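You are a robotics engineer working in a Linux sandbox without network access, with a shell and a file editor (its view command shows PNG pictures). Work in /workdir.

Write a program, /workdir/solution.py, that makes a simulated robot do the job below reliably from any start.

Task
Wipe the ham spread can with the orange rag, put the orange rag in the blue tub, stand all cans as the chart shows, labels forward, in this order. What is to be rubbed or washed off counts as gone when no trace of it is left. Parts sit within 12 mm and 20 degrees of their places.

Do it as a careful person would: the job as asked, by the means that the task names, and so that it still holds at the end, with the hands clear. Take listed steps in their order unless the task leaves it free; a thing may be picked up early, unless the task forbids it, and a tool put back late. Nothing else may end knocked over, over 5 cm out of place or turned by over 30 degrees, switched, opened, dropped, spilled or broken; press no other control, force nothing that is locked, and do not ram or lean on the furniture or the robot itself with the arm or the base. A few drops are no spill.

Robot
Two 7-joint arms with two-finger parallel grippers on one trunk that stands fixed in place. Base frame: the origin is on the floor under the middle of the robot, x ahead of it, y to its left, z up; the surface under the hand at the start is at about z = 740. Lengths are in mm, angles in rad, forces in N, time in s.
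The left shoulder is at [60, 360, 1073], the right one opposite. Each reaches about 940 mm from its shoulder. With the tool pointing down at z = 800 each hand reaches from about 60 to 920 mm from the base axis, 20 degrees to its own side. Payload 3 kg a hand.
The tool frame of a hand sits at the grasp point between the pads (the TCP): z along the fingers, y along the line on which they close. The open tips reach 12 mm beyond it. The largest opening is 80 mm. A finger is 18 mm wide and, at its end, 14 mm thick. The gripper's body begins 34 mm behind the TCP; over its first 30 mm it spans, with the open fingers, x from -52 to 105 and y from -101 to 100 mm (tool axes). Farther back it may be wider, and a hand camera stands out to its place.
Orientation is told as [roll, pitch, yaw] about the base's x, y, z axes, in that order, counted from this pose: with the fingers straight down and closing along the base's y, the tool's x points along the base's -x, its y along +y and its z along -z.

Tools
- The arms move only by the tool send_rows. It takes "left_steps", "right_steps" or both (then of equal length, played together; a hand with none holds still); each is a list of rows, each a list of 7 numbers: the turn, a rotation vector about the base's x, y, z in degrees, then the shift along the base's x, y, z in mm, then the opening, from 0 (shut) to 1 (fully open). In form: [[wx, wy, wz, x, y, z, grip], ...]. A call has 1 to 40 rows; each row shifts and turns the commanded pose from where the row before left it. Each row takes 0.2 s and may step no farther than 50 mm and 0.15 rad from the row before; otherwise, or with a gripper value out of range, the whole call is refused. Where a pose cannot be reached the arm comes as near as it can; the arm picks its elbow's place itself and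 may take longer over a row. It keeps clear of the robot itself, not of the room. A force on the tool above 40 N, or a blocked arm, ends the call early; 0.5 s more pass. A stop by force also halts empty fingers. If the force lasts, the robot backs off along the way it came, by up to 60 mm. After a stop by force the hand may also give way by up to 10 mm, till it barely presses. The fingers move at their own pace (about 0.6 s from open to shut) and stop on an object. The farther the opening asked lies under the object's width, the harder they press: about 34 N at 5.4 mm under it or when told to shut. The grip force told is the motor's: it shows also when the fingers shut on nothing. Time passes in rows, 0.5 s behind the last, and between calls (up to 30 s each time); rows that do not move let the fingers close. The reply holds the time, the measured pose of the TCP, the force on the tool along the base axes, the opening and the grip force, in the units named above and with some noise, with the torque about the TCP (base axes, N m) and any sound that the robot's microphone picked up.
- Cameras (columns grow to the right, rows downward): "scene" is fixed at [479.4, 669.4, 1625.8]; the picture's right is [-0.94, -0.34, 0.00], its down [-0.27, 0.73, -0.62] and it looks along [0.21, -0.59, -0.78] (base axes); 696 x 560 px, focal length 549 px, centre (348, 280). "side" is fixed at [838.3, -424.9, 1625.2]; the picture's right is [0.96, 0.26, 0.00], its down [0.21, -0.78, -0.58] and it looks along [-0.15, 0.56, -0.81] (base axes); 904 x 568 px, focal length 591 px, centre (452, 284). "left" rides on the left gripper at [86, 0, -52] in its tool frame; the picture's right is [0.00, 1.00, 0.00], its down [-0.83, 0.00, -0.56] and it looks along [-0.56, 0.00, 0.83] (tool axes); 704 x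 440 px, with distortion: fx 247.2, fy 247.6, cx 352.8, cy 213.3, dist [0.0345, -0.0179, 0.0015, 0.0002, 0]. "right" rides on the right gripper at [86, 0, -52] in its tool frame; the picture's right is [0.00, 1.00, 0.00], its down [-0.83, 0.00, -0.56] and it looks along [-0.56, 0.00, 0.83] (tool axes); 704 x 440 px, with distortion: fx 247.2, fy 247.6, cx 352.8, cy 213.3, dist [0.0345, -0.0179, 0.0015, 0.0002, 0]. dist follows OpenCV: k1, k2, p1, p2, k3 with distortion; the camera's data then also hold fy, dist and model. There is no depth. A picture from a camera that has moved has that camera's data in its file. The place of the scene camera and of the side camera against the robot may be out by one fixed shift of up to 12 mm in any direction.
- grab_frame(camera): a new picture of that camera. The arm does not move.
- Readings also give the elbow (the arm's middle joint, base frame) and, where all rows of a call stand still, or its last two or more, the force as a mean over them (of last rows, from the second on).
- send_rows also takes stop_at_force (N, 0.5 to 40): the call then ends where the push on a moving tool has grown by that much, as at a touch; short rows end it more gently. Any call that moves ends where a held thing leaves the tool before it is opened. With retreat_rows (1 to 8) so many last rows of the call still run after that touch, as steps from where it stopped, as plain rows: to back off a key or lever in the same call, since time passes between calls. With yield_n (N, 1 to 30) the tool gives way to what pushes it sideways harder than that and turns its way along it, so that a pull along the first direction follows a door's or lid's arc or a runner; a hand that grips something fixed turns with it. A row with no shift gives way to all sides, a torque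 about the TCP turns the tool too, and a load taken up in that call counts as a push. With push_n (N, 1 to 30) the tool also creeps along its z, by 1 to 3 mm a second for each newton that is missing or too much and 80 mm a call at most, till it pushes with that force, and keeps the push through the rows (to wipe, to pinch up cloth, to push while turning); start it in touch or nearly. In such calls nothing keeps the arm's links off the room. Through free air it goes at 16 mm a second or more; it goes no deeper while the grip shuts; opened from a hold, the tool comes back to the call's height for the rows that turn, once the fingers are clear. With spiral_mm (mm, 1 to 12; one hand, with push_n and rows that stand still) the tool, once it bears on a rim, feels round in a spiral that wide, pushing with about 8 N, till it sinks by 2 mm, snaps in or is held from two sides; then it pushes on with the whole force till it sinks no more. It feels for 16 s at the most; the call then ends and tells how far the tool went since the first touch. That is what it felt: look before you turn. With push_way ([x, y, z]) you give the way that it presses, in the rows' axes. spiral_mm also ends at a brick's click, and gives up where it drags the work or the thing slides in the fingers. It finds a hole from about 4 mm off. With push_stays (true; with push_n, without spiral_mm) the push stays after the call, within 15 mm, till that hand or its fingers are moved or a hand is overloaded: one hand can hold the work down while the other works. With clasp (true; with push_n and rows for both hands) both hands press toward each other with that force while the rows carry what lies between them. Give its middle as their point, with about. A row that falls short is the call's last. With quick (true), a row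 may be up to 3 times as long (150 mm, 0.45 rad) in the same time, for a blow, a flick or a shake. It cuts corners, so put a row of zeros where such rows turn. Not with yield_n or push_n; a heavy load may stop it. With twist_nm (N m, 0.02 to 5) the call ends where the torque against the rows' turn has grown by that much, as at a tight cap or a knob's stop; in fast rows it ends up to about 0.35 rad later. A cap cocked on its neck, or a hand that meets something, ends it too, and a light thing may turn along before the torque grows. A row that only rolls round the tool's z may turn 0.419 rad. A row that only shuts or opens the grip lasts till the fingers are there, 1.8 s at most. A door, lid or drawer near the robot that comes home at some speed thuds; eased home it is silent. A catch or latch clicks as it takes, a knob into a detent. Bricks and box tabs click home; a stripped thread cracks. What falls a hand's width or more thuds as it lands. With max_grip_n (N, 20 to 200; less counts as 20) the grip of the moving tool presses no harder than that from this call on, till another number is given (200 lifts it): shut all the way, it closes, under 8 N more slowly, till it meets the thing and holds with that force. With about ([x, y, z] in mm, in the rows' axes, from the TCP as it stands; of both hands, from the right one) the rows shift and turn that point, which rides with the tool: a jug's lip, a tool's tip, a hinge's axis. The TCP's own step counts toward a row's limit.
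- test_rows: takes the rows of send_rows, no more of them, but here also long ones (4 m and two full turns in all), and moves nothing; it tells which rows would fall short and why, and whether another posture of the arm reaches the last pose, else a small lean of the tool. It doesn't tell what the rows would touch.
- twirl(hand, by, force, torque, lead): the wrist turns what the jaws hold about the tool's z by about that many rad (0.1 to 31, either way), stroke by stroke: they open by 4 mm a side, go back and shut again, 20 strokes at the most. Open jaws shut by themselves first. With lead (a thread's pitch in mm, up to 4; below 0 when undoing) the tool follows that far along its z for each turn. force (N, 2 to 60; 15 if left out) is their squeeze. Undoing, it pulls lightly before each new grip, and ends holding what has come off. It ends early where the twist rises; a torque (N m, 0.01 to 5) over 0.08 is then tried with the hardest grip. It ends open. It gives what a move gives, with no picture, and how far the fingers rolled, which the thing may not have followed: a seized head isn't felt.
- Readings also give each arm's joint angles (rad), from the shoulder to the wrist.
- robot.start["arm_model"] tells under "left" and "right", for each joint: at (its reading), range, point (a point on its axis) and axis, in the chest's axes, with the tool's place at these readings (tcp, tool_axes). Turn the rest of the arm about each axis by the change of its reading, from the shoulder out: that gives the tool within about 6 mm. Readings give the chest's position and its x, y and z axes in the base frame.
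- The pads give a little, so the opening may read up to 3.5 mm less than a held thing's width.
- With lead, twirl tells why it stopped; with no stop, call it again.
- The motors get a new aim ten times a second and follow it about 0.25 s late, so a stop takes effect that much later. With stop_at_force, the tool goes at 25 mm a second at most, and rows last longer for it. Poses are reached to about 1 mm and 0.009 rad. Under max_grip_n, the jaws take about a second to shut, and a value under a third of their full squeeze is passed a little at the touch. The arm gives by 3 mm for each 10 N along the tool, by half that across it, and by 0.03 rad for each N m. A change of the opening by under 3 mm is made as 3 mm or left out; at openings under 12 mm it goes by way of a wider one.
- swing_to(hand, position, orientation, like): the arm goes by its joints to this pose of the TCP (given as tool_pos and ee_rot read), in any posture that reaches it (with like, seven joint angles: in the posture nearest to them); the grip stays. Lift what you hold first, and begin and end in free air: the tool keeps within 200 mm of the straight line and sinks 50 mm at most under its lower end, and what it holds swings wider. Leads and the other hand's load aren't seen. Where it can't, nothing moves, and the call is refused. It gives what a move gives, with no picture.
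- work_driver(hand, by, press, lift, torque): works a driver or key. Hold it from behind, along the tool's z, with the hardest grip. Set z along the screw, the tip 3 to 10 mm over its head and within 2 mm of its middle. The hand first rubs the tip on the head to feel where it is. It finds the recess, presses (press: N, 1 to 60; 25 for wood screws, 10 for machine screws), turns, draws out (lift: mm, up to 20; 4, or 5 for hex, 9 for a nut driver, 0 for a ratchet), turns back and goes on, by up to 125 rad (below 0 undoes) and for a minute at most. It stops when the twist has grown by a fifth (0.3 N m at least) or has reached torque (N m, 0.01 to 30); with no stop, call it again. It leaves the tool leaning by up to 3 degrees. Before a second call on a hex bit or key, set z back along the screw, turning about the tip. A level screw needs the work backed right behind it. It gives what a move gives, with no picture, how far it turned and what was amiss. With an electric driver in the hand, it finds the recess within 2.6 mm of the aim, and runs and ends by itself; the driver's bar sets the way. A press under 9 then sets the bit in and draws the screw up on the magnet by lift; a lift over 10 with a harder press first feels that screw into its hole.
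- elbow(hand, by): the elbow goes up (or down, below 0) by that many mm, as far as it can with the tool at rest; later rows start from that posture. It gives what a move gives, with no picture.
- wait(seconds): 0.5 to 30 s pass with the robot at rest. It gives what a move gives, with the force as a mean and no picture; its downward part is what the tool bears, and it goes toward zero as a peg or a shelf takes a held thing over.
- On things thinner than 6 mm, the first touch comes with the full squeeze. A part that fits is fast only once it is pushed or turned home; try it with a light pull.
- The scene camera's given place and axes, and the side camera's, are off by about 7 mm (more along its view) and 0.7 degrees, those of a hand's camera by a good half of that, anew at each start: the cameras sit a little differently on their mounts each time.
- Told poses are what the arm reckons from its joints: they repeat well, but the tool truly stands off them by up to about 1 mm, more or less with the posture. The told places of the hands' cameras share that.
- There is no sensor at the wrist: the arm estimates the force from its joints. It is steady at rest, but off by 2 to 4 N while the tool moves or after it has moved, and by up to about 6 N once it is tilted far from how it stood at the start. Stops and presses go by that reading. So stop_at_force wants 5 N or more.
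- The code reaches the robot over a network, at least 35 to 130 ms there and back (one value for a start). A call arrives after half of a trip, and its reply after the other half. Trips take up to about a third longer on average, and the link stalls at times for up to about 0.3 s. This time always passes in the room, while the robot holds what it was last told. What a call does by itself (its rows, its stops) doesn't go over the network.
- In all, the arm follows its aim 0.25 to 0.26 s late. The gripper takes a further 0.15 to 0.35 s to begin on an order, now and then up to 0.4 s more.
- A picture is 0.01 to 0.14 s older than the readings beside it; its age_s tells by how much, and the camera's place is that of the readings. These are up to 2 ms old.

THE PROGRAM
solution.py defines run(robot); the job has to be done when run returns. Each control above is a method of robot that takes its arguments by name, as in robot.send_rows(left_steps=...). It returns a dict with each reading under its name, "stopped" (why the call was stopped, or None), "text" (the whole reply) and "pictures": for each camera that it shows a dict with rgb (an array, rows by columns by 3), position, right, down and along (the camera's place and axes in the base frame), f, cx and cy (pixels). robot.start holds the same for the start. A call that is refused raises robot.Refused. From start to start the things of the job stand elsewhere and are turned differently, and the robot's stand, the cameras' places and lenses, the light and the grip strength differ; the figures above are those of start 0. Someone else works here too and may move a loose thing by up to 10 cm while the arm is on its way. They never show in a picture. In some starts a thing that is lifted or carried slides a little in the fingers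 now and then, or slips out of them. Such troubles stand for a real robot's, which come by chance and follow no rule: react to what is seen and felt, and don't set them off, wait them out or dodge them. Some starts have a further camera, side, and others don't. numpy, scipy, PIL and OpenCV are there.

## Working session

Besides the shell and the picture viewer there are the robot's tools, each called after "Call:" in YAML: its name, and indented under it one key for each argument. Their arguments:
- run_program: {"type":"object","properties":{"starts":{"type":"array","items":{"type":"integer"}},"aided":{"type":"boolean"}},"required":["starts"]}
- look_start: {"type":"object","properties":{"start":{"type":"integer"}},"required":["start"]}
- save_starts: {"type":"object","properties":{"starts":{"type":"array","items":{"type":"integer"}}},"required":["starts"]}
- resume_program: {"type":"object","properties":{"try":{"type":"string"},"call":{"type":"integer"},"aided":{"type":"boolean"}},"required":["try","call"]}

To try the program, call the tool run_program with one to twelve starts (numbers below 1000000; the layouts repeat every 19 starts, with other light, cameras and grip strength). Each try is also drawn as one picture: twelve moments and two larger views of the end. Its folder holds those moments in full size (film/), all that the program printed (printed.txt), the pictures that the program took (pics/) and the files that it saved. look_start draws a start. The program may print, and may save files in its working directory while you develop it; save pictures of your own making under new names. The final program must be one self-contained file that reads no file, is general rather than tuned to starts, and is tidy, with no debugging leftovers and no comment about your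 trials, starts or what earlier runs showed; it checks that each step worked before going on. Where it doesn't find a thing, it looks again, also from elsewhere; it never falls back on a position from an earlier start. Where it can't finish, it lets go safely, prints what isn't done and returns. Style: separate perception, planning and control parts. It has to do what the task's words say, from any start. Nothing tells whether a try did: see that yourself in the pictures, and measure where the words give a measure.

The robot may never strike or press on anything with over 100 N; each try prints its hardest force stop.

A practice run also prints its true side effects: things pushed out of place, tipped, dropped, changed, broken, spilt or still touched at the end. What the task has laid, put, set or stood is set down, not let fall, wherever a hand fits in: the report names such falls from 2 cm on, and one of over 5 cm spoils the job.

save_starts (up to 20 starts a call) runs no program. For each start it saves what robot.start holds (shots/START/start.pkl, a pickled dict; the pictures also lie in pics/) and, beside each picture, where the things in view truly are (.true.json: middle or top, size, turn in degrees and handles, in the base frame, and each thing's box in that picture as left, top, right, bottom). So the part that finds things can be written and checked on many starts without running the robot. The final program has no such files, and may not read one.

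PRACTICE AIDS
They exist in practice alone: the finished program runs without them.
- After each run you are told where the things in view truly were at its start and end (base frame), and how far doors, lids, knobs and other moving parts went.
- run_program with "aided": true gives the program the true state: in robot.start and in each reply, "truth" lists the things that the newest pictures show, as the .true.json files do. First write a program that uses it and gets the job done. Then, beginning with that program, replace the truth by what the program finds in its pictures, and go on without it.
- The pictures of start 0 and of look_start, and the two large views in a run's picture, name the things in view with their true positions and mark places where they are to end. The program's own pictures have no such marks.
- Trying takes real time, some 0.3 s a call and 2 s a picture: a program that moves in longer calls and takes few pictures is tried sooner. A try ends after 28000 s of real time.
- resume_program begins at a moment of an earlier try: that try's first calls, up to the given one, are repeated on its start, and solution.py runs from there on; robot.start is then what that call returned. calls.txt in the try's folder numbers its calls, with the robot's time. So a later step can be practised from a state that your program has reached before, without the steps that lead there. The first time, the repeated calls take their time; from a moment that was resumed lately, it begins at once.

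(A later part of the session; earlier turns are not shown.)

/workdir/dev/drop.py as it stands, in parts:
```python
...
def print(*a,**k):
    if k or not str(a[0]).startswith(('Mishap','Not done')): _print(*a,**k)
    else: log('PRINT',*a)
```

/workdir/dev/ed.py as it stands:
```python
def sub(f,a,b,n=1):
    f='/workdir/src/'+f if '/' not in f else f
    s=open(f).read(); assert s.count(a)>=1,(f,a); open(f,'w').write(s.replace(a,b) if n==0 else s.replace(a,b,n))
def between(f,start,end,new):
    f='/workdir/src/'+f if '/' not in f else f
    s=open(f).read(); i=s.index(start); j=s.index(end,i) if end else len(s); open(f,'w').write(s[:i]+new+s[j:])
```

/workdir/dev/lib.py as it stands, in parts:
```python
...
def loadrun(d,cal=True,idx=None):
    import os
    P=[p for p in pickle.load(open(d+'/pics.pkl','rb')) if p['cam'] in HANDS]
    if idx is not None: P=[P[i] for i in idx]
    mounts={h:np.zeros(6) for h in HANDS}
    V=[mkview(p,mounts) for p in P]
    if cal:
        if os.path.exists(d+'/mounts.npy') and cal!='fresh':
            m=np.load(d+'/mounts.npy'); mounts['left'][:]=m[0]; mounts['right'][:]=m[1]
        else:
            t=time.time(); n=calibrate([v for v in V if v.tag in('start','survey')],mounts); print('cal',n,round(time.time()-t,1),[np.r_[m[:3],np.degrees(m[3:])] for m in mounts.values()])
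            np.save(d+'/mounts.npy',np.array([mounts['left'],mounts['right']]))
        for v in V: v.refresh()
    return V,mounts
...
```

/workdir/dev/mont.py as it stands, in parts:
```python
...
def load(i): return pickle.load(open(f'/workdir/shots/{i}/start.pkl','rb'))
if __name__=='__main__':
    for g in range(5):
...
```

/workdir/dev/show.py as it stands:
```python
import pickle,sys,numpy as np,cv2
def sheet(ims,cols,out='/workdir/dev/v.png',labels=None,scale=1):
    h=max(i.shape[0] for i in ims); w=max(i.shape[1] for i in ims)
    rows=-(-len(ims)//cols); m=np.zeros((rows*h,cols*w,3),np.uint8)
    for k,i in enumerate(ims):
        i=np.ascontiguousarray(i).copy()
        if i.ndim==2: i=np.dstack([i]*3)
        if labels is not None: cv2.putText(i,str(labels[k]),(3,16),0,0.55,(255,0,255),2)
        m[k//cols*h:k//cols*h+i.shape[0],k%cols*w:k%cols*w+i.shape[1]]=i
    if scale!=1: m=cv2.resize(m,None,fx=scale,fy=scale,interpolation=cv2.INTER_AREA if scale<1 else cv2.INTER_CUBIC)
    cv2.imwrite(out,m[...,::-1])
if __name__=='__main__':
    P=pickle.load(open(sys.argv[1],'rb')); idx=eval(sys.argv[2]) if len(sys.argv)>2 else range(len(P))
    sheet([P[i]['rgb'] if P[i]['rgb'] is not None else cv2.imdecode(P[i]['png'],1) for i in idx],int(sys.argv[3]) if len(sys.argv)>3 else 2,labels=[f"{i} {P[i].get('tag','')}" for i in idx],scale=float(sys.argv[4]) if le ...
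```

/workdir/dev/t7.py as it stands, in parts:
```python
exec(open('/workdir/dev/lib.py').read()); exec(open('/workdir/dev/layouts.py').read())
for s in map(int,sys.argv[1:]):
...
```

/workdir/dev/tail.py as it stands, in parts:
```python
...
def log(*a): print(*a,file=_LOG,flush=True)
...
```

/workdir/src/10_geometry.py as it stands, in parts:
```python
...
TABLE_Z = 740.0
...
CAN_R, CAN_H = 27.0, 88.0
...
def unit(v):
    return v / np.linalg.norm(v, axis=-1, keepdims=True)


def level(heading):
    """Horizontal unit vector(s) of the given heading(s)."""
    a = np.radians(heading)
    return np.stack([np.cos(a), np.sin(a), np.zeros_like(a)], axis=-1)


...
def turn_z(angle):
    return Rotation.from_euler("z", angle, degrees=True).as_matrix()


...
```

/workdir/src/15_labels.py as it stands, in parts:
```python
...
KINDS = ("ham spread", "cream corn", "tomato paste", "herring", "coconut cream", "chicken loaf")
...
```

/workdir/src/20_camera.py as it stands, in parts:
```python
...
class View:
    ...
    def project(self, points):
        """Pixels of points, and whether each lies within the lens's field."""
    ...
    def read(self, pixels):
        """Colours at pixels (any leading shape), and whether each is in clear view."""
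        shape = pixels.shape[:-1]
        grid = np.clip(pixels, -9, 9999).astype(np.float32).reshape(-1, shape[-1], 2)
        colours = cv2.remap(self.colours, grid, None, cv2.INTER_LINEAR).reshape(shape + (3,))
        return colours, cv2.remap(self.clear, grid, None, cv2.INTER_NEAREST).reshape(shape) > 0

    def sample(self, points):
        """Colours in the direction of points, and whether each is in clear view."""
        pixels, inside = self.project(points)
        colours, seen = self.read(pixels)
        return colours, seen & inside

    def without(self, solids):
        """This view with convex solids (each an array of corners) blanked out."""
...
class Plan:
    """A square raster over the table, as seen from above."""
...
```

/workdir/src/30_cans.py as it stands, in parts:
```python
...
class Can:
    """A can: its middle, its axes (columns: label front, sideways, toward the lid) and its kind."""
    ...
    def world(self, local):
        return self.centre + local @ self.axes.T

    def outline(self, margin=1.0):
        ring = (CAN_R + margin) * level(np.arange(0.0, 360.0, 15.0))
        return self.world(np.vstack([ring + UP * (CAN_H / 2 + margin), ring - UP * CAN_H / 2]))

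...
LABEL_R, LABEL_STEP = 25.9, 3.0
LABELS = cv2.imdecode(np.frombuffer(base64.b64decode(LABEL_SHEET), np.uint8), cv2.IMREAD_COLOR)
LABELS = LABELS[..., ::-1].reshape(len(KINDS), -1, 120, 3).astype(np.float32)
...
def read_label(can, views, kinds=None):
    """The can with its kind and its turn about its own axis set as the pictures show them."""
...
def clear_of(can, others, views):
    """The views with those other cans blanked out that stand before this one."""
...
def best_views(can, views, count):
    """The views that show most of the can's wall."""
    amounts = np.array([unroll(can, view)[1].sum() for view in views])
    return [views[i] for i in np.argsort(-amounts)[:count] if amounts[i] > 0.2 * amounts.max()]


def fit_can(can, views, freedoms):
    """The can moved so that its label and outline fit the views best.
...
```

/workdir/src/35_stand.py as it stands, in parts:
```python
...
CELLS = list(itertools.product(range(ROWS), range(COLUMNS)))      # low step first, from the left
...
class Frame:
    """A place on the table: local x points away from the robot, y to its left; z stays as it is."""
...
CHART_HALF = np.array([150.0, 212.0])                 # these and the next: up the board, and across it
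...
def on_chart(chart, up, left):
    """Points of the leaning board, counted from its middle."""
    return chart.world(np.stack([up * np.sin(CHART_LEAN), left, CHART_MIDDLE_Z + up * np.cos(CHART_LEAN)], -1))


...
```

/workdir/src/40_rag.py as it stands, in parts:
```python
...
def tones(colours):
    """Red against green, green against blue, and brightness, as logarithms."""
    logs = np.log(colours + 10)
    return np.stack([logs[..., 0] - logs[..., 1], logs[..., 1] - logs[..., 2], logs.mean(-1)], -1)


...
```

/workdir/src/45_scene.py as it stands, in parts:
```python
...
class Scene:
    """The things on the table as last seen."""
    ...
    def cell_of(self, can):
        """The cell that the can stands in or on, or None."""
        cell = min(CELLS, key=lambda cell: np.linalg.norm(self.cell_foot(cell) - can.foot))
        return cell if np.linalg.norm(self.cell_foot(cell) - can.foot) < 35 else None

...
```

```bash
cd /workdir && cat > src/32_strays.py <<'E'


# ======================================================================================
# Perception: cans that lie, lean or stand on other things
# ======================================================================================

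def tones(colours):
    """Red against green, green against blue, and brightness, as logarithms."""
    logs = np.log(colours + 10)
    return np.stack([logs[..., 0] - logs[..., 1], logs[..., 1] - logs[..., 2], logs.mean(-1)], -1)


TONE_BINS = (56, 56, 14)


def tone_index(colours):
    scaled = (tones(colours) - [-1.4, -1.0, 2.4]) / [0.06, 0.06, 0.24]
    return np.ravel_multi_index(tuple(np.moveaxis(scaled.astype(int), -1, 0)), TONE_BINS, mode="clip")


def tone_shares(indices, blur):
    counts = np.bincount(indices.ravel(), minlength=np.prod(TONE_BINS)).reshape(TONE_BINS)
    return ndimage.gaussian_filter(counts / counts.sum(), blur).ravel() + 2e-6


def colour_votes(views, kind, points):
    """How much the views show the colours of that kind's label round each of the points (a raster)."""
    indices = [tone_index(view.colours) for view in views]
    usual = tone_shares(np.concatenate([index[view.clear > 0] for index, view in zip(indices, views)]), 0.6)
    odds = np.clip(np.log(tone_shares(tone_index(LABELS[kind]), (1.6, 1.6, 1.5)) / usual), -1.0, 2.5)
    total, weights = np.zeros((2,) + points.shape[:-1])
    for index, view in zip(indices, views):
        marked = copy.copy(view)
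        marked.colours = cv2.GaussianBlur(np.dstack([odds[index] * (view.clear > 0)] * 3).astype(np.float32), (0, 0), 9)
        votes, seen = marked.sample(points)
        weight = seen * np.minimum(1, 260 / np.linalg.norm(points - view.position, axis=-1)) ** 3
        total += weight * votes[..., 0]
        weights += weight
    return total / (weights + 0.7)


def all_round(count):
    """Axes (columns) whose z directions are spread evenly over the sphere."""
    steps = np.arange(count)
    return Rotation.from_euler("ZY", np.column_stack([2.39996 * steps, np.arccos(1 - (2 * steps + 1) / count)])).as_matrix()


def rough_likeness(view, kind, centres, directions):
    """For a can at each centre with its axis in each direction: how well a coarse label fits the view."""
    def normalised(colours):
        tone = np.log(colours + 25)
        tone -= tone.mean((-3, -1), keepdims=True)
        cast = tone.mean((-3, -2), keepdims=True)
        return unit((tone - 0.6 * cast).reshape(*tone.shape[:-3], -1) + 1e-6)

    label = cv2.resize(cv2.GaussianBlur(LABELS[kind][1:41], (0, 0), 1.5), (24, 10), interpolation=cv2.INTER_AREA)
    patches = normalised(np.array([np.roll(label, -turn, axis=1)[:, :8] for turn in range(24)]))
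    eye = view.position - centres
    soft = copy.copy(view)
    soft.colours = cv2.GaussianBlur(view.colours, (0, 0), 2.8 * view.focal[0] / np.linalg.norm(eye.mean(0)))
    aside = unit(np.cross(directions, eye[:, None]))
    toward = np.cross(aside, directions)
    cos, sin, _ = level(np.arange(-52.5, 53, 15)).T[..., None]
    arcs = centres[:, None, None] + LABEL_R * (toward[:, :, None] * cos + aside[:, :, None] * sin)
    wall = arcs[:, :, None] + (directions[:, None] * np.arange(36, -37, -8)[:, None])[:, :, None]
    colours, seen = soft.sample(wall.reshape(len(centres), -1, 3))
    likeness = (normalised(colours.reshape(wall.shape)) @ patches.T).max(-1)
    weight = np.clip(2.5 * np.sum(toward * unit(eye)[:, None], -1) - 1, 0, 1) * seen.reshape(*likeness.shape, -1).mean(-1) ** 3
    return likeness, weight


ANY_WAY = np.diag([3.0, 3.0, 3.0, 6.0, 6.0, 6.0])


def settle(can, others, views):
    """The best fit of a can in any pose, from a rough guess of its middle and axis."""
    near = sorted(views, key=lambda view: np.linalg.norm(view.position - can.centre))[:8]
    for _ in range(2):
        chosen = best_views(can, clear_of(can, others, near), 4)
        if not chosen:
            return replace(can, match=0.0)
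        can = fit_can(read_label(can, chosen, [can.kind]), chosen, ANY_WAY)
    return can


def stray_near(centres, kind, others, views):
    """The can of that kind that fits the views best with its middle near one of the centres."""
    middle = Can(centres.mean(0), kind=kind)
    views = clear_of(middle, others, views)
    shown = [view.sample(centres[None])[1].mean() / max(200, np.linalg.norm(view.position - middle.centre)) ** 2
             for view in views]
    views = [views[i] for i in np.argsort(shown)[::-1][:5]]
    axes = all_round(170)
    likeness, weight = np.array([rough_likeness(view, kind, centres, axes[:, :, 2]) for view in views]).swapaxes(0, 1)
    score = np.sum(likeness * weight, axis=0) / (weight.sum(0) + 0.5)
    guesses = [read_label(Can(centres[i], axes[j]), views, [kind])
               for i, j in zip(*np.unravel_index(np.argsort(-score, axis=None)[:30], score.shape))]
    return max(guesses, key=lambda guess: guess.match)


def find_stray(views, kind, others, plan):
    """A can of that kind in whatever pose, other than the known ones; or None."""
    points = np.stack([plan.points(z) for z in np.arange(TABLE_Z + CAN_R, TABLE_Z + 205, plan.step)], axis=2)
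    outlines = [other.outline(3.0) for other in others]
    votes = colour_votes([view.without(outlines) for view in views], kind, points.reshape(len(points), -1, 3)).ravel()
    points = points.reshape(-1, 3)
    for _ in range(8):
        near = np.flatnonzero(np.linalg.norm(points - points[votes.argmax()], axis=1) < 32)
        best = near[np.argsort(-votes[near])[:130]]
        guess = stray_near(points[best], kind, others, views)
        can = settle(guess, others, views) if guess.match > 0.15 else guess
        if DEBUG: print('     try',points[votes.argmax()],round(votes.max(),2),guess.centre,round(guess.match,2),'->',can.centre,round(can.lean),round(can.match,2))
        if can.match > 0.55:
            return can
        votes[near] = -9
    return None
DEBUG=False
E
python3 - <<'E'
exec(open('/workdir/dev/ed.py').read())
between('40_rag.py','def tones','def rag_shown','')
between('30_cans.py','def clear_of','def best_views','''def clear_of(can, others, views):
    """The views with those other cans blanked out that hide a part of this one."""
    def parting(other):
        """A point between the two cans, and the direction from this one toward the other."""
        spines = [np.linspace(one.foot, one.lid, 9)[1:-1] for one in (can, other)]
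        return min((((a + b) / 2, b - a) for a, b in itertools.product(*spines)), key=lambda pair: pair[1] @ pair[1])

    fences = [(other.outline(), *parting(other)) for other in others if np.linalg.norm(other.centre - can.centre) > 25]
    return [view.without([outline for outline, point, way in fences if (view.position - point) @ way > 0])
            for view in views]


''')
E
cat > dev/t8.py <<'E'
exec(open('/workdir/dev/lib.py').read())
import os
DEBUG=bool(os.environ.get('D'))
def surveys(s,pre='011'):
    d=f'/workdir/runs/{pre}_start{s}'; P=pickle.load(open(d+'/pics.pkl','rb')); G=[]
    for i,p in enumerate(P):
        if p['tag']=='survey':
            if G and G[-1][-1]==i-1 and len(G[-1])<18 and (len({P[j]['cam'] for j in G[-1]})<2 or P[i-1]['cam']==p['cam']): G[-1].append(i)
            else: G.append([i])
    return d,G
def truth_of(V):
    T=[]
    for v in V[::-1]:
        for x in v.truth or []:
            if x['name'].endswith(' can') and x['centre'][2]>700 and not any(x['name']==o['name'] and np.linalg.norm(np.subtract(x['centre'],o['centre']))<45 for o in T): T.append(x)
    return T
def scene_of(d):
    S=pickle.load(open(d+'/scene.pkl','rb')); sc=Scene(Frame(*S['stand']),Frame(*S['chart']),dict(zip(CELLS,[2,2,2,0,5,3,3,3,1,1,4,4])),Frame(*S['tub'])); return sc
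if __name__=='__main__':
  for s in sys.argv[1:]:
    s,*only=map(int,s.split(':')); d,G=surveys(s); done=[]; sc=scene_of(d)
    for gi,g in enumerate(G):
        if gi==0 or only and gi not in only: continue
        V,_=loadrun(d,idx=g); T=truth_of(V)
        mk=lambda x:Can(np.array(x['centre']),turn_z(x['yaw']-90),KINDS.index(x['name'][:-4]))
        up=[x for x in T if x['tilt']<2 and (x['centre'][2]<790 or sc.cell_of(mk(x)))]; st=[x for x in T if x not in up]
        new=[x for x in st if not any(np.linalg.norm(np.subtract(x['centre'],c))<15 for c in done)]
        others=[mk(x) for x in up]
        for name in {x['name'] for x in new}:
            rest=[x for x in st if x['name']==name]
            while rest:
                t=time.time(); c=find_stray(V,KINDS.index(name[:-4]),others,Plan((500,1010),(sc.stand.origin[1]-600,sc.stand.origin[1]+600),7.0)); t=time.time()-t
                if c is None: print(s,gi,name,'MISSED',[(x['centre'],x['tilt']) for x in rest],f'{t:.0f}s',flush=True); break
                x=min(rest,key=lambda x:np.linalg.norm(c.centre-x['centre'])); rest.remove(x); others.append(c)
                if x in new or np.linalg.norm(c.centre-x['centre'])>4: print(s,gi,name[:7],np.array(x['centre']),x['tilt'],f"err {np.linalg.norm(c.centre-x['centre']):.1f} {c.lean-x['tilt']:.0f} m {c.match:.2f} {t:.0f}s",flush=True)
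        done+=[x['centre'] for x in st]
E
export OMP_NUM_THREADS=1; (python3 dev/t8.py 120 132 133 144 > /tmp/a.txt 2>&1 & python3 dev/t8.py 136 140 147 153 > /tmp/b.txt 2>&1; wait); cat /tmp/a.txt /tmp/b.txt
```

```text
120 5 ham spr [ 724. -137.  783.] 66 err 0.7 -1 m 0.86 4s
120 6 tomato  [772. 109. 817.] 92 err 0.5 0 m 0.87 5s
132 2 tomato  [ 732. -352.  781.] 76 err 0.5 -0 m 0.80 6s
132 3 herring [ 771. -199.  799.] 33 err 0.9 -0 m 0.87 5s
132 4 herring [571. 127. 767.] 90 err 0.8 0 m 0.83 8s
132 5 coconut cream can MISSED [([657.0, 178.0, 767.0], 90)] 22s
132 6 coconut cream can MISSED [([625.0, -314.0, 771.0], 90)] 16s
133 1 tomato  [690. 422. 845.] 62 err 1.2 -0 m 0.87 8s
133 2 tomato  [629. -21. 767.] 90 err 1.4 1 m 0.85 4s
133 3 herring [871. -29. 767.] 90 err 0.3 -0 m 0.66 8s
133 5 coconut cream can MISSED [([800.0, 18.0, 829.0], 119)] 15s
133 5 ham spr [723.  18. 808.] 4 err 1.0 -0 m 0.79 5s
133 6 coconut cream can MISSED [([904.0, 132.0, 784.0], 180), ([800.0, 18.0, 829.0], 119)] 16s
133 6 tomato  [823. 428. 771.] 90 err 1.1 -0 m 0.78 11s
144 1 ham spread can MISSED [([594.0, -264.0, 794.0], 115)] 18s
136 2 tomato  [ 571. -307.  767.] 90 err 0.9 0 m 0.87 10s
136 3 tomato paste can MISSED [([663.0, 54.0, 782.0], 113)] 18s
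136 6 herring [809.  58. 916.] 0 err 3.0 5 m 0.57 5s
140 2 tomato  [ 782. -343.  780.] 76 err 1.1 1 m 0.77 14s
140 3 herring [718. 197. 790.] 45 err 1.3 -0 m 0.86 5s
140 7 herring [693. 193. 787.] 55 err 1.7 -1 m 0.87 5s
147 1 ham spr [ 713. -164.  794.] 90 err 0.5 0 m 0.83 4s
147 3 chicken [864.  32. 767.] 90 err 0.7 0 m 0.87 4s
147 4 herring [617. 153. 767.] 90 err 0.7 -0 m 0.79 4s
147 5 cream c [ 698. -159.  811.] 166 err 1.0 1 m 0.84 6s
147 5 ham spr [ 634. -154.  767.] 90 err 1.2 1 m 0.89 14s
147 7 herring [791. -39. 814.] 94 err 2.7 2 m 0.79 5s
153 2 tomato  [707. -16. 800.] 80 err 0.3 -0 m 0.91 5s
153 3 tomato  [719. 175. 792.] 86 err 0.8 -0 m 0.90 4s
153 3 tomato  [681. -28. 767.] 90 err 0.7 -0 m 0.81 4s
153 4 herring [788. 159. 830.] 68 err 0.3 -1 m 0.87 4s
153 6 cream corn can MISSED [([978.0, 292.0, 771.0], 90)] 15s
```

```bash
cd /workdir && export OMP_NUM_THREADS=1 D=1; (python3 dev/t8.py 132:5 144:1 > /tmp/a.txt 2>&1 & python3 dev/t8.py 136:3 153:6 > /tmp/b.txt 2>&1; wait); cat /tmp/a.txt /tmp/b.txt | grep -B8 MISSED | sed 's/  */ /g' | cut -c1-110; python3 - <<'E'
__name__='x'
exec(open('/workdir/dev/t8.py').read())
ims=[];lab=[]
for s,gi,c in [(132,5,(657,178,767)),(133,5,(800,18,829)),(144,1,(594,-264,794)),(136,3,(663,54,782)),(153,6,(978,292,771))]:
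    d,G=surveys(s); V,_=loadrun(d,idx=G[gi]); c=np.array(c,float)
    V=[v for v in V if v.sample(c[None,None])[1].all()]
    V=sorted(V,key=lambda v:np.linalg.norm(v.position-c))[:6]
    for k in range(6):
        if k<len(V):
            v=V[k]; u=v.project(c)[0]; ims.append(cv2.getRectSubPix(v.rgb,(170,150),tuple(map(float,u)))); lab.append(f'{np.linalg.norm(v.position-c):.0f}')
        else: ims.append(np.zeros((150,170,3),np.uint8)); lab.append('')
sheet(ims,6,labels=lab)
E
```

```text
 try [584. -52.5 774. ] 1.05 [612. -66.5 774. ] 0.13 -> [612. -66.5 774. ] 47 0.13
 try [ 591. -122.5 767. ] 0.78 [ 612. -101.5 767. ] 0.14 -> [ 612. -101.5 767. ] 33 0.14
 try [591. -38.5 802. ] 0.71 [612. -59.5 802. ] 0.22 -> [612.27 -59.5 803.35] 22 0.16
 try [675. 157.5 781. ] 0.63 [654. 157.5 767. ] 0.36 -> [655.48 160.58 760.94] 99 0.41
 try [612. -80.5 767. ] 0.61 [591. -87.5 774. ] 0.16 -> [593.64 -81.8 773.05] 157 0.18
 try [584. -66.5 816. ] 0.37 [605. -66.5 795. ] 0.2 -> [605.92 -63.44 793.05] 19 0.29
 try [689. -24.5 767. ] 0.34 [703. -31.5 767. ] 0.19 -> [704.57 -28.49 769.77] 42 0.24
 try [535. -59.5 942. ] 0.32 [542. -45.5 935. ] 0.3 -> [542.06 -41.86 936.1 ] 98 0.24
132 5 coconut cream can MISSED [([657.0, 178.0, 767.0], 90)] 22s
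--
 try [ 619. -287.61 809. ] 0.37 [ 633. -273.61 795. ] 0.1 -> [ 633. -273.61 795. ] 76 0.1
 try [ 962. -322.61 886. ] 0.32 [ 990. -315.61 893. ] 0.19 -> [ 989.88 -314.04 892.37] 108 0.22
 try [ 626. -273.61 781. ] 0.22 [ 633. -259.61 795. ] 0.09 -> [ 633. -259.61 795. ] 67 0.09
 try [ 962. -140.61 893. ] 0.22 [ 976. -161.61 879. ] 0.09 -> [ 976. -161.61 879. ] 75 0.09
 try [ 626. -245.61 809. ] 0.21 [ 605. -259.61 802. ] 0.12 -> [ 605. -259.61 802. ] 60 0.12
 try [969. -56.61 893. ] 0.21 [990. -63.61 872. ] 0.11 -> [990. -63.61 872. ] 71 0.11
 try [ 990. -315.61 900. ] 0.16 [ 997. -308.61 907. ] 0.22 -> [ 996.34 -306.69 906.26] 83 0.23
 try [997. -49.61 879. ] 0.14 [990. -63.61 865. ] 0.12 -> [990. -63.61 865. ] 94 0.12
144 1 ham spread can MISSED [([594.0, -264.0, 794.0], 115)] 19s
--
 try [ 591. -160.85 774. ] 0.88 [ 591. -139.85 781. ] -0.08 -> [ 591. -139.85 781. ] 47 -0.08
 try [990. -41.85 893. ] 0.7 [997. -34.85 879. ] 0.18 -> [1002.14 -34.58 878.12] 60 0.42
 try [990. 42.15 893. ] 0.68 [997. 49.15 879. ] 0.17 -> [998.7 50.53 878.37] 60 0.51
 try [990. 133.15 893. ] 0.63 [997. 140.15 879. ] 0.11 -> [997. 140.15 879. ] 60 0.11
 try [689. 28.15 795. ] 0.62 [689. 35.15 802. ] 0.11 -> [689. 35.15 802. ] 53 0.11
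 try [ 605. -153.85 802. ] 0.46 [ 598. -132.85 788. ] -0.11 -> [ 598. -132.85 788. ] 40 -0.11
 try [675. 70.15 802. ] 0.46 [682. 63.15 781. ] -0.01 -> [682. 63.15 781. ] 61 -0.01
 try [955. -34.85 900. ] 0.4 [948. -55.85 893. ] -0.1 -> [948. -55.85 893. ] 87 -0.1
136 3 tomato paste can MISSED [([663.0, 54.0, 782.0], 113)] 18s
--
 try [969. 286.48 788. ] 0.89 [976. 279.48 767. ] 0.11 -> [976. 279.48 767. ] 101 0.11
 try [941. 279.48 802. ] 0.68 [920. 265.48 802. ] -0.04 -> [920. 265.48 802. ] 87 -0.04
 try [997. 293.48 774. ] 0.67 [983. 307.48 767. ] 0.11 -> [983. 307.48 767. ] 43 0.11
 try [913. 258.48 823. ] 0.51 [927. 251.48 809. ] 0.0 -> [927. 251.48 809. ] 110 0.0
 try [885. 258.48 844. ] 0.32 [885. 244.48 830. ] -0.01 -> [885. 244.48 830. ] 126 -0.01
 try [864. 251.48 872. ] 0.27 [864. 230.48 851. ] -0.02 -> [864. 230.48 851. ] 110 -0.02
 try [983. 265.48 767. ] 0.21 [962. 286.48 767. ] 0.03 -> [962. 286.48 767. ] 96 0.03
 try [612. 720.48 942. ] 0.21 [633. 713.48 935. ] 0.06 -> [633. 713.48 935. ] 98 0.06
153 6 cream corn can MISSED [([978.0, 292.0, 771.0], 90)] 15s
```

View /workdir/dev/v.png

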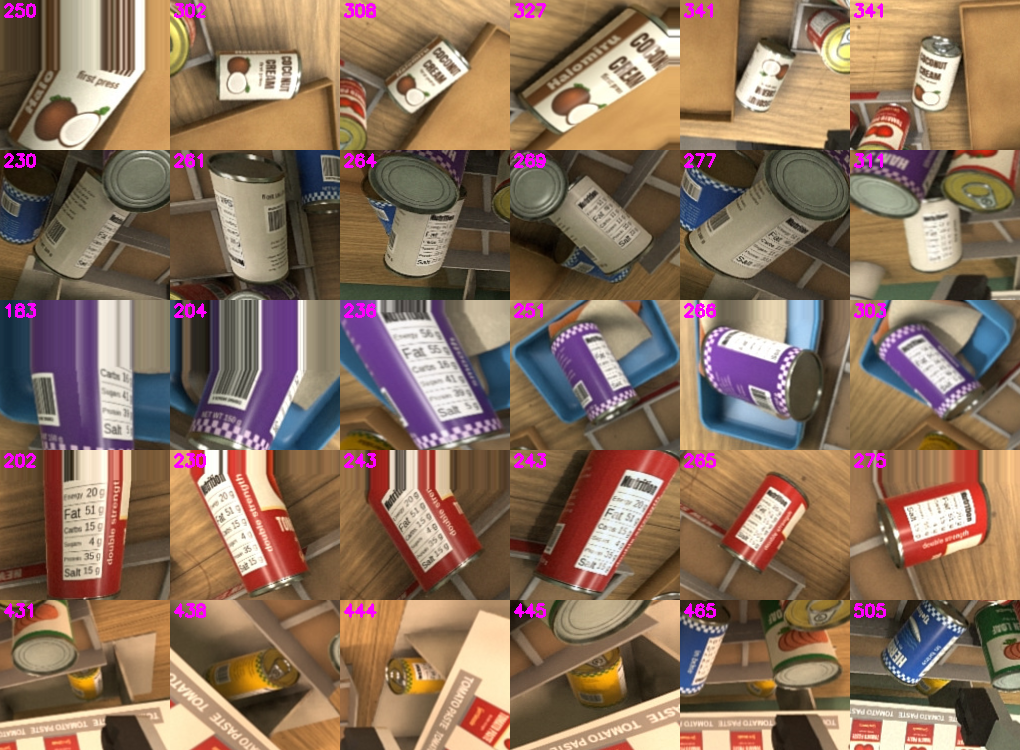

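```bash
cd /workdir && grep -n "CHART_\|^def " src/35_stand.py | head -40; sed -n '/^def chart_points/,/^$/p' src/35_stand.py
```

```text
29:def cell_middle(cell):
35:def mosaic(views, plan, z, feature, least_steep=0.5):
47:def best_frame(plan, maps, stencil, reach, headings):
61:def contrast_stencil(inside, outside):
65:def brownness(colours):
69:def find_stand(views):
85:def floor_edges(eye):
103:def fit_stand(stand, views):
125:CHART_BEHIND, CHART_MIDDLE_Z, CHART_LEAN = 250.0, TABLE_Z + 232.0, np.radians(30.0)
126:CHART_HALF = np.array([150.0, 212.0])                 # these and the next: up the board, and across it
127:CHART_PICTURE, CHART_PITCH = np.array([62.0, 46.0]), np.array([88.9, 87.5])
128:CHART_GRID = (np.array(CELLS) - [1, 1.5]) * [1, -1] * CHART_PITCH + [0, -26.7]
131:def on_chart(chart, up, left):
133:    return chart.world(np.stack([up * np.sin(CHART_LEAN), left, CHART_MIDDLE_Z + up * np.cos(CHART_LEAN)], -1))
136:def match_chart(view, guess):
143:        size = np.round(CHART_PICTURE * scale / step).astype(int)
149:        places = np.round((CHART_GRID.max(0) - CHART_GRID) * scale / step).astype(int) + 4
158:def read_chart(view, stand):
160:    chart = Frame(stand.world([CHART_BEHIND, 0, 0])[:2], stand.heading)
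166:        best = least_squares(lambda g: (view.project(on_chart(Frame(g[:2], g[2]), *CHART_GRID.T))[0] - pixels).ravel(),
175:def tub_blue(colours):
180:def find_tub(views, plan):
```

```bash
cd /workdir && python3 - <<'E'
exec(open('/workdir/dev/ed.py').read())
sub('32_strays.py','''    odds = np.clip(np.log(tone_shares(tone_index(LABELS[kind]), (1.6, 1.6, 1.5)) / usual), -1.0, 2.5)
''','''    label = np.minimum(LABELS[kind] * LIGHTS[:, None, None], 250)
    odds = np.clip(np.log(tone_shares(tone_index(label), (1.4, 1.4, 0.8)) / usual), -0.7, 2.5)
''')
sub('32_strays.py','''TONE_BINS = (56, 56, 14)
''','''TONE_BINS = (56, 56, 14)
LIGHTS = np.array([[0.7, 0.7, 0.7], [1, 1, 1], [1, 1.08, 1.2], [1.35, 1.45, 1.6], [1.55, 1.75, 2.1]])      # on a label
''')
sub('32_strays.py','(0, 0), 9)','(0, 0), 11)')
between('32_strays.py','def find_stray',None,'''def find_stray(views, kind, others, points, distractions):
    """A can of that kind in whatever pose, other than the known ones, near one of the points (a raster); or None."""
    solids = [other.outline(3.0) for other in others] + distractions
    votes = colour_votes([view.without(solids) for view in views], kind, points).ravel()
    points = points.reshape(-1, 3)
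    for other in others:
        votes[np.all(np.abs((points - other.centre) @ other.axes) < [35, 35, 62], axis=1)] = -9
    for _ in range(14):
        apart = np.linalg.norm(points - points[votes.argmax()], axis=1)
        can = stray_near(points[(apart < 34) & (votes > -9)], kind, others, views)
        if DEBUG: print('     try',points[votes.argmax()],round(votes.max(),2),can.centre,round(can.match,2),end=' ')
        if can.match > 0.22:
            can = stray_near(points[np.linalg.norm(points - can.centre, axis=1) < 24], kind, others, views)
            can = settle(can, others, views)
        if DEBUG: print('->',can.centre,round(can.lean),round(can.match,2))
        if can.match > 0.55:
            return can
        votes[apart < 34] = -9
        votes[apart < 70] -= 0.15
    return None
DEBUG=False
''')
sub('/workdir/dev/t8.py',"Plan((500,1010),(sc.stand.origin[1]-600,sc.stand.origin[1]+600),7.0))","sc.stand.world(np.mgrid[-300:176:7.5,-620:621:7.5,767:945:7.5].T.reshape(-1,64,3)),[on_chart(sc.chart,*(np.mgrid[-1:1:7j,-1:1:7j].reshape(2,-1)*CHART_HALF[:,None]))])")
E
export OMP_NUM_THREADS=1; (python3 dev/t8.py 120 132 133 144 > /tmp/a.txt 2>&1 & python3 dev/t8.py 136 140 147 153 > /tmp/b.txt 2>&1; wait); cat /tmp/a.txt /tmp/b.txt | sed 's/\[[^]]*\]//' | cut -c1-80 | paste - -
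```

```text
120 5 ham spr  66 err 0.7 -1 m 0.86 8s	120 6 tomato   92 err 0.4 -0 m 0.87 9s
132 2 tomato   76 err 0.6 -0 m 0.80 8s	132 3 herring  33 err 0.9 -0 m 0.87 8s
132 4 herring  90 err 0.8 0 m 0.83 8s	132 5 coconut  90 err 0.9 -1 m 0.87 8s
132 6 coconut  90 err 0.9 -0 m 0.85 10s	133 1 tomato   62 err 1.1 -0 m 0.87 8s
133 2 tomato   90 err 1.4 1 m 0.85 7s	133 3 herring  90 err 0.2 -0 m 0.66 11s
133 5 coconut cream can MISSED , 119)] 46s	133 5 ham spread can MISSED , 4)] 35s
133 6 coconut cream can MISSED , 180), ([800.0, 18.0, 829.0], 119)] 57s	133 6 tomato   90 err 1.1 -0 m 0.78 8s
144 1 ham spread can MISSED , 115)] 52s	136 2 tomato   90 err 0.9 1 m 0.87 8s
136 3 tomato   113 err 1.7 -0 m 0.85 9s	136 6 herring  0 err 1.1 1 m 0.84 9s
140 2 tomato   76 err 0.9 1 m 0.77 9s	140 3 herring  45 err 1.4 0 m 0.86 8s
140 7 herring  55 err 1.7 -1 m 0.87 7s	147 1 ham spr  90 err 0.4 0 m 0.83 9s
147 3 chicken  90 err 0.7 0 m 0.87 8s	147 4 herring  90 err 0.8 -0 m 0.79 7s
147 5 cream c  166 err 1.0 1 m 0.84 9s	147 5 ham spr  90 err 1.2 0 m 0.63 7s
147 7 herring  94 err 0.8 1 m 0.82 8s	153 2 tomato   80 err 0.2 -0 m 0.91 7s
153 3 tomato   86 err 0.6 -0 m 0.90 7s	153 3 tomato   90 err 0.3 2 m 0.83 7s
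153 4 herring  68 err 0.3 -1 m 0.87 8s	153 6 cream corn can MISSED , 90)] 41s
```

```bash
cd /workdir && export OMP_NUM_THREADS=1; cat > /tmp/q.py <<'E'
__name__='x'
exec(open('/workdir/dev/t8.py').read())
for s,gi,k,c in [(133,5,4,(800,18,829)),(144,1,0,(594,-264,794)),(133,6,4,(904,132,784)),(133,5,0,(723,18,808))]:
    d,G=surveys(s); V,_=loadrun(d,idx=G[gi]); c=np.array(c,float); sc=scene_of(d); T=truth_of(V)
    mk=lambda x:Can(np.array(x['centre']),turn_z(x['yaw']-90),KINDS.index(x['name'][:-4]))
    others=[mk(x) for x in T if x['tilt']<2 and (x['centre'][2]<790 or sc.cell_of(mk(x)))]
    pts=c+2+np.mgrid[-22.5:23:7.5,-22.5:23:7.5,-22.5:23:7.5].T.reshape(-1,3)
    votes=colour_votes([v.without([o.outline(3.) for o in others]) for v in V],k,pts[None])
    g=stray_near(pts,k,others,V); f=settle(g,others,V)
    print(s,votes.max(),g.centre-c,round(g.lean),g.match,f.centre-c,round(f.lean),f.match, tones(LABELS[k][20,0]), [tones(v.sample(f.world(np.array([[[-26.,0,0]]])))[0]) for v in best_views(f,V,3)])
E
python3 /tmp/q.py
```

```text
133 0.15763423609169416 [17.   9.5  2. ] 21 0.13790909300324616 [20.65 11.63 -3.63] 24 0.1483115813548346 [0.13 0.35 5.06] [array([[[0.05, 0.21, 4.89]]], dtype=float32), array([[[0.06, 0.1 , 5.16]]], dtype=float32), array([[[0.06, 0.14, 5.03]]], dtype=float32)]
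144 1.1442794459354992 [2. 2. 2.] 114 0.2784869219521906 [-0.57 -0.34 -1.89] 114 0.8080340359356865 [ 0.57 -0.31  4.3 ] [array([[[ 0.35, -0.56,  4.77]]], dtype=float32), array([[[ 0.52, -0.79,  4.66]]], dtype=float32), array([[[0. , 0. , 2.3]]], dtype=float32)]
133 -0.1956996731344357 [-20.5  24.5   2. ] 61 0.1637225725532517 [-21.54  26.67   6.84] 60 0.26295845758194997 [0.13 0.35 5.06] [array([[[0.26, 0.33, 4.54]]], dtype=float32), array([[[0.24, 0.36, 4.41]]], dtype=float32), array([[[0.25, 0.32, 4.36]]], dtype=float32)]
133 1.2304982127401836 [-5.5  2.   9.5] 11 0.3362701557654794 [-0.24  0.94  0.07] 4 0.7836475207318189 [ 0.57 -0.31  4.3 ] [array([[[-0.03,  0.21,  4.52]]], dtype=float32), array([[[0.14, 0.03, 4.59]]], dtype=float32), array([[[0.07, 0.17, 4.63]]], dtype=float32)]
```

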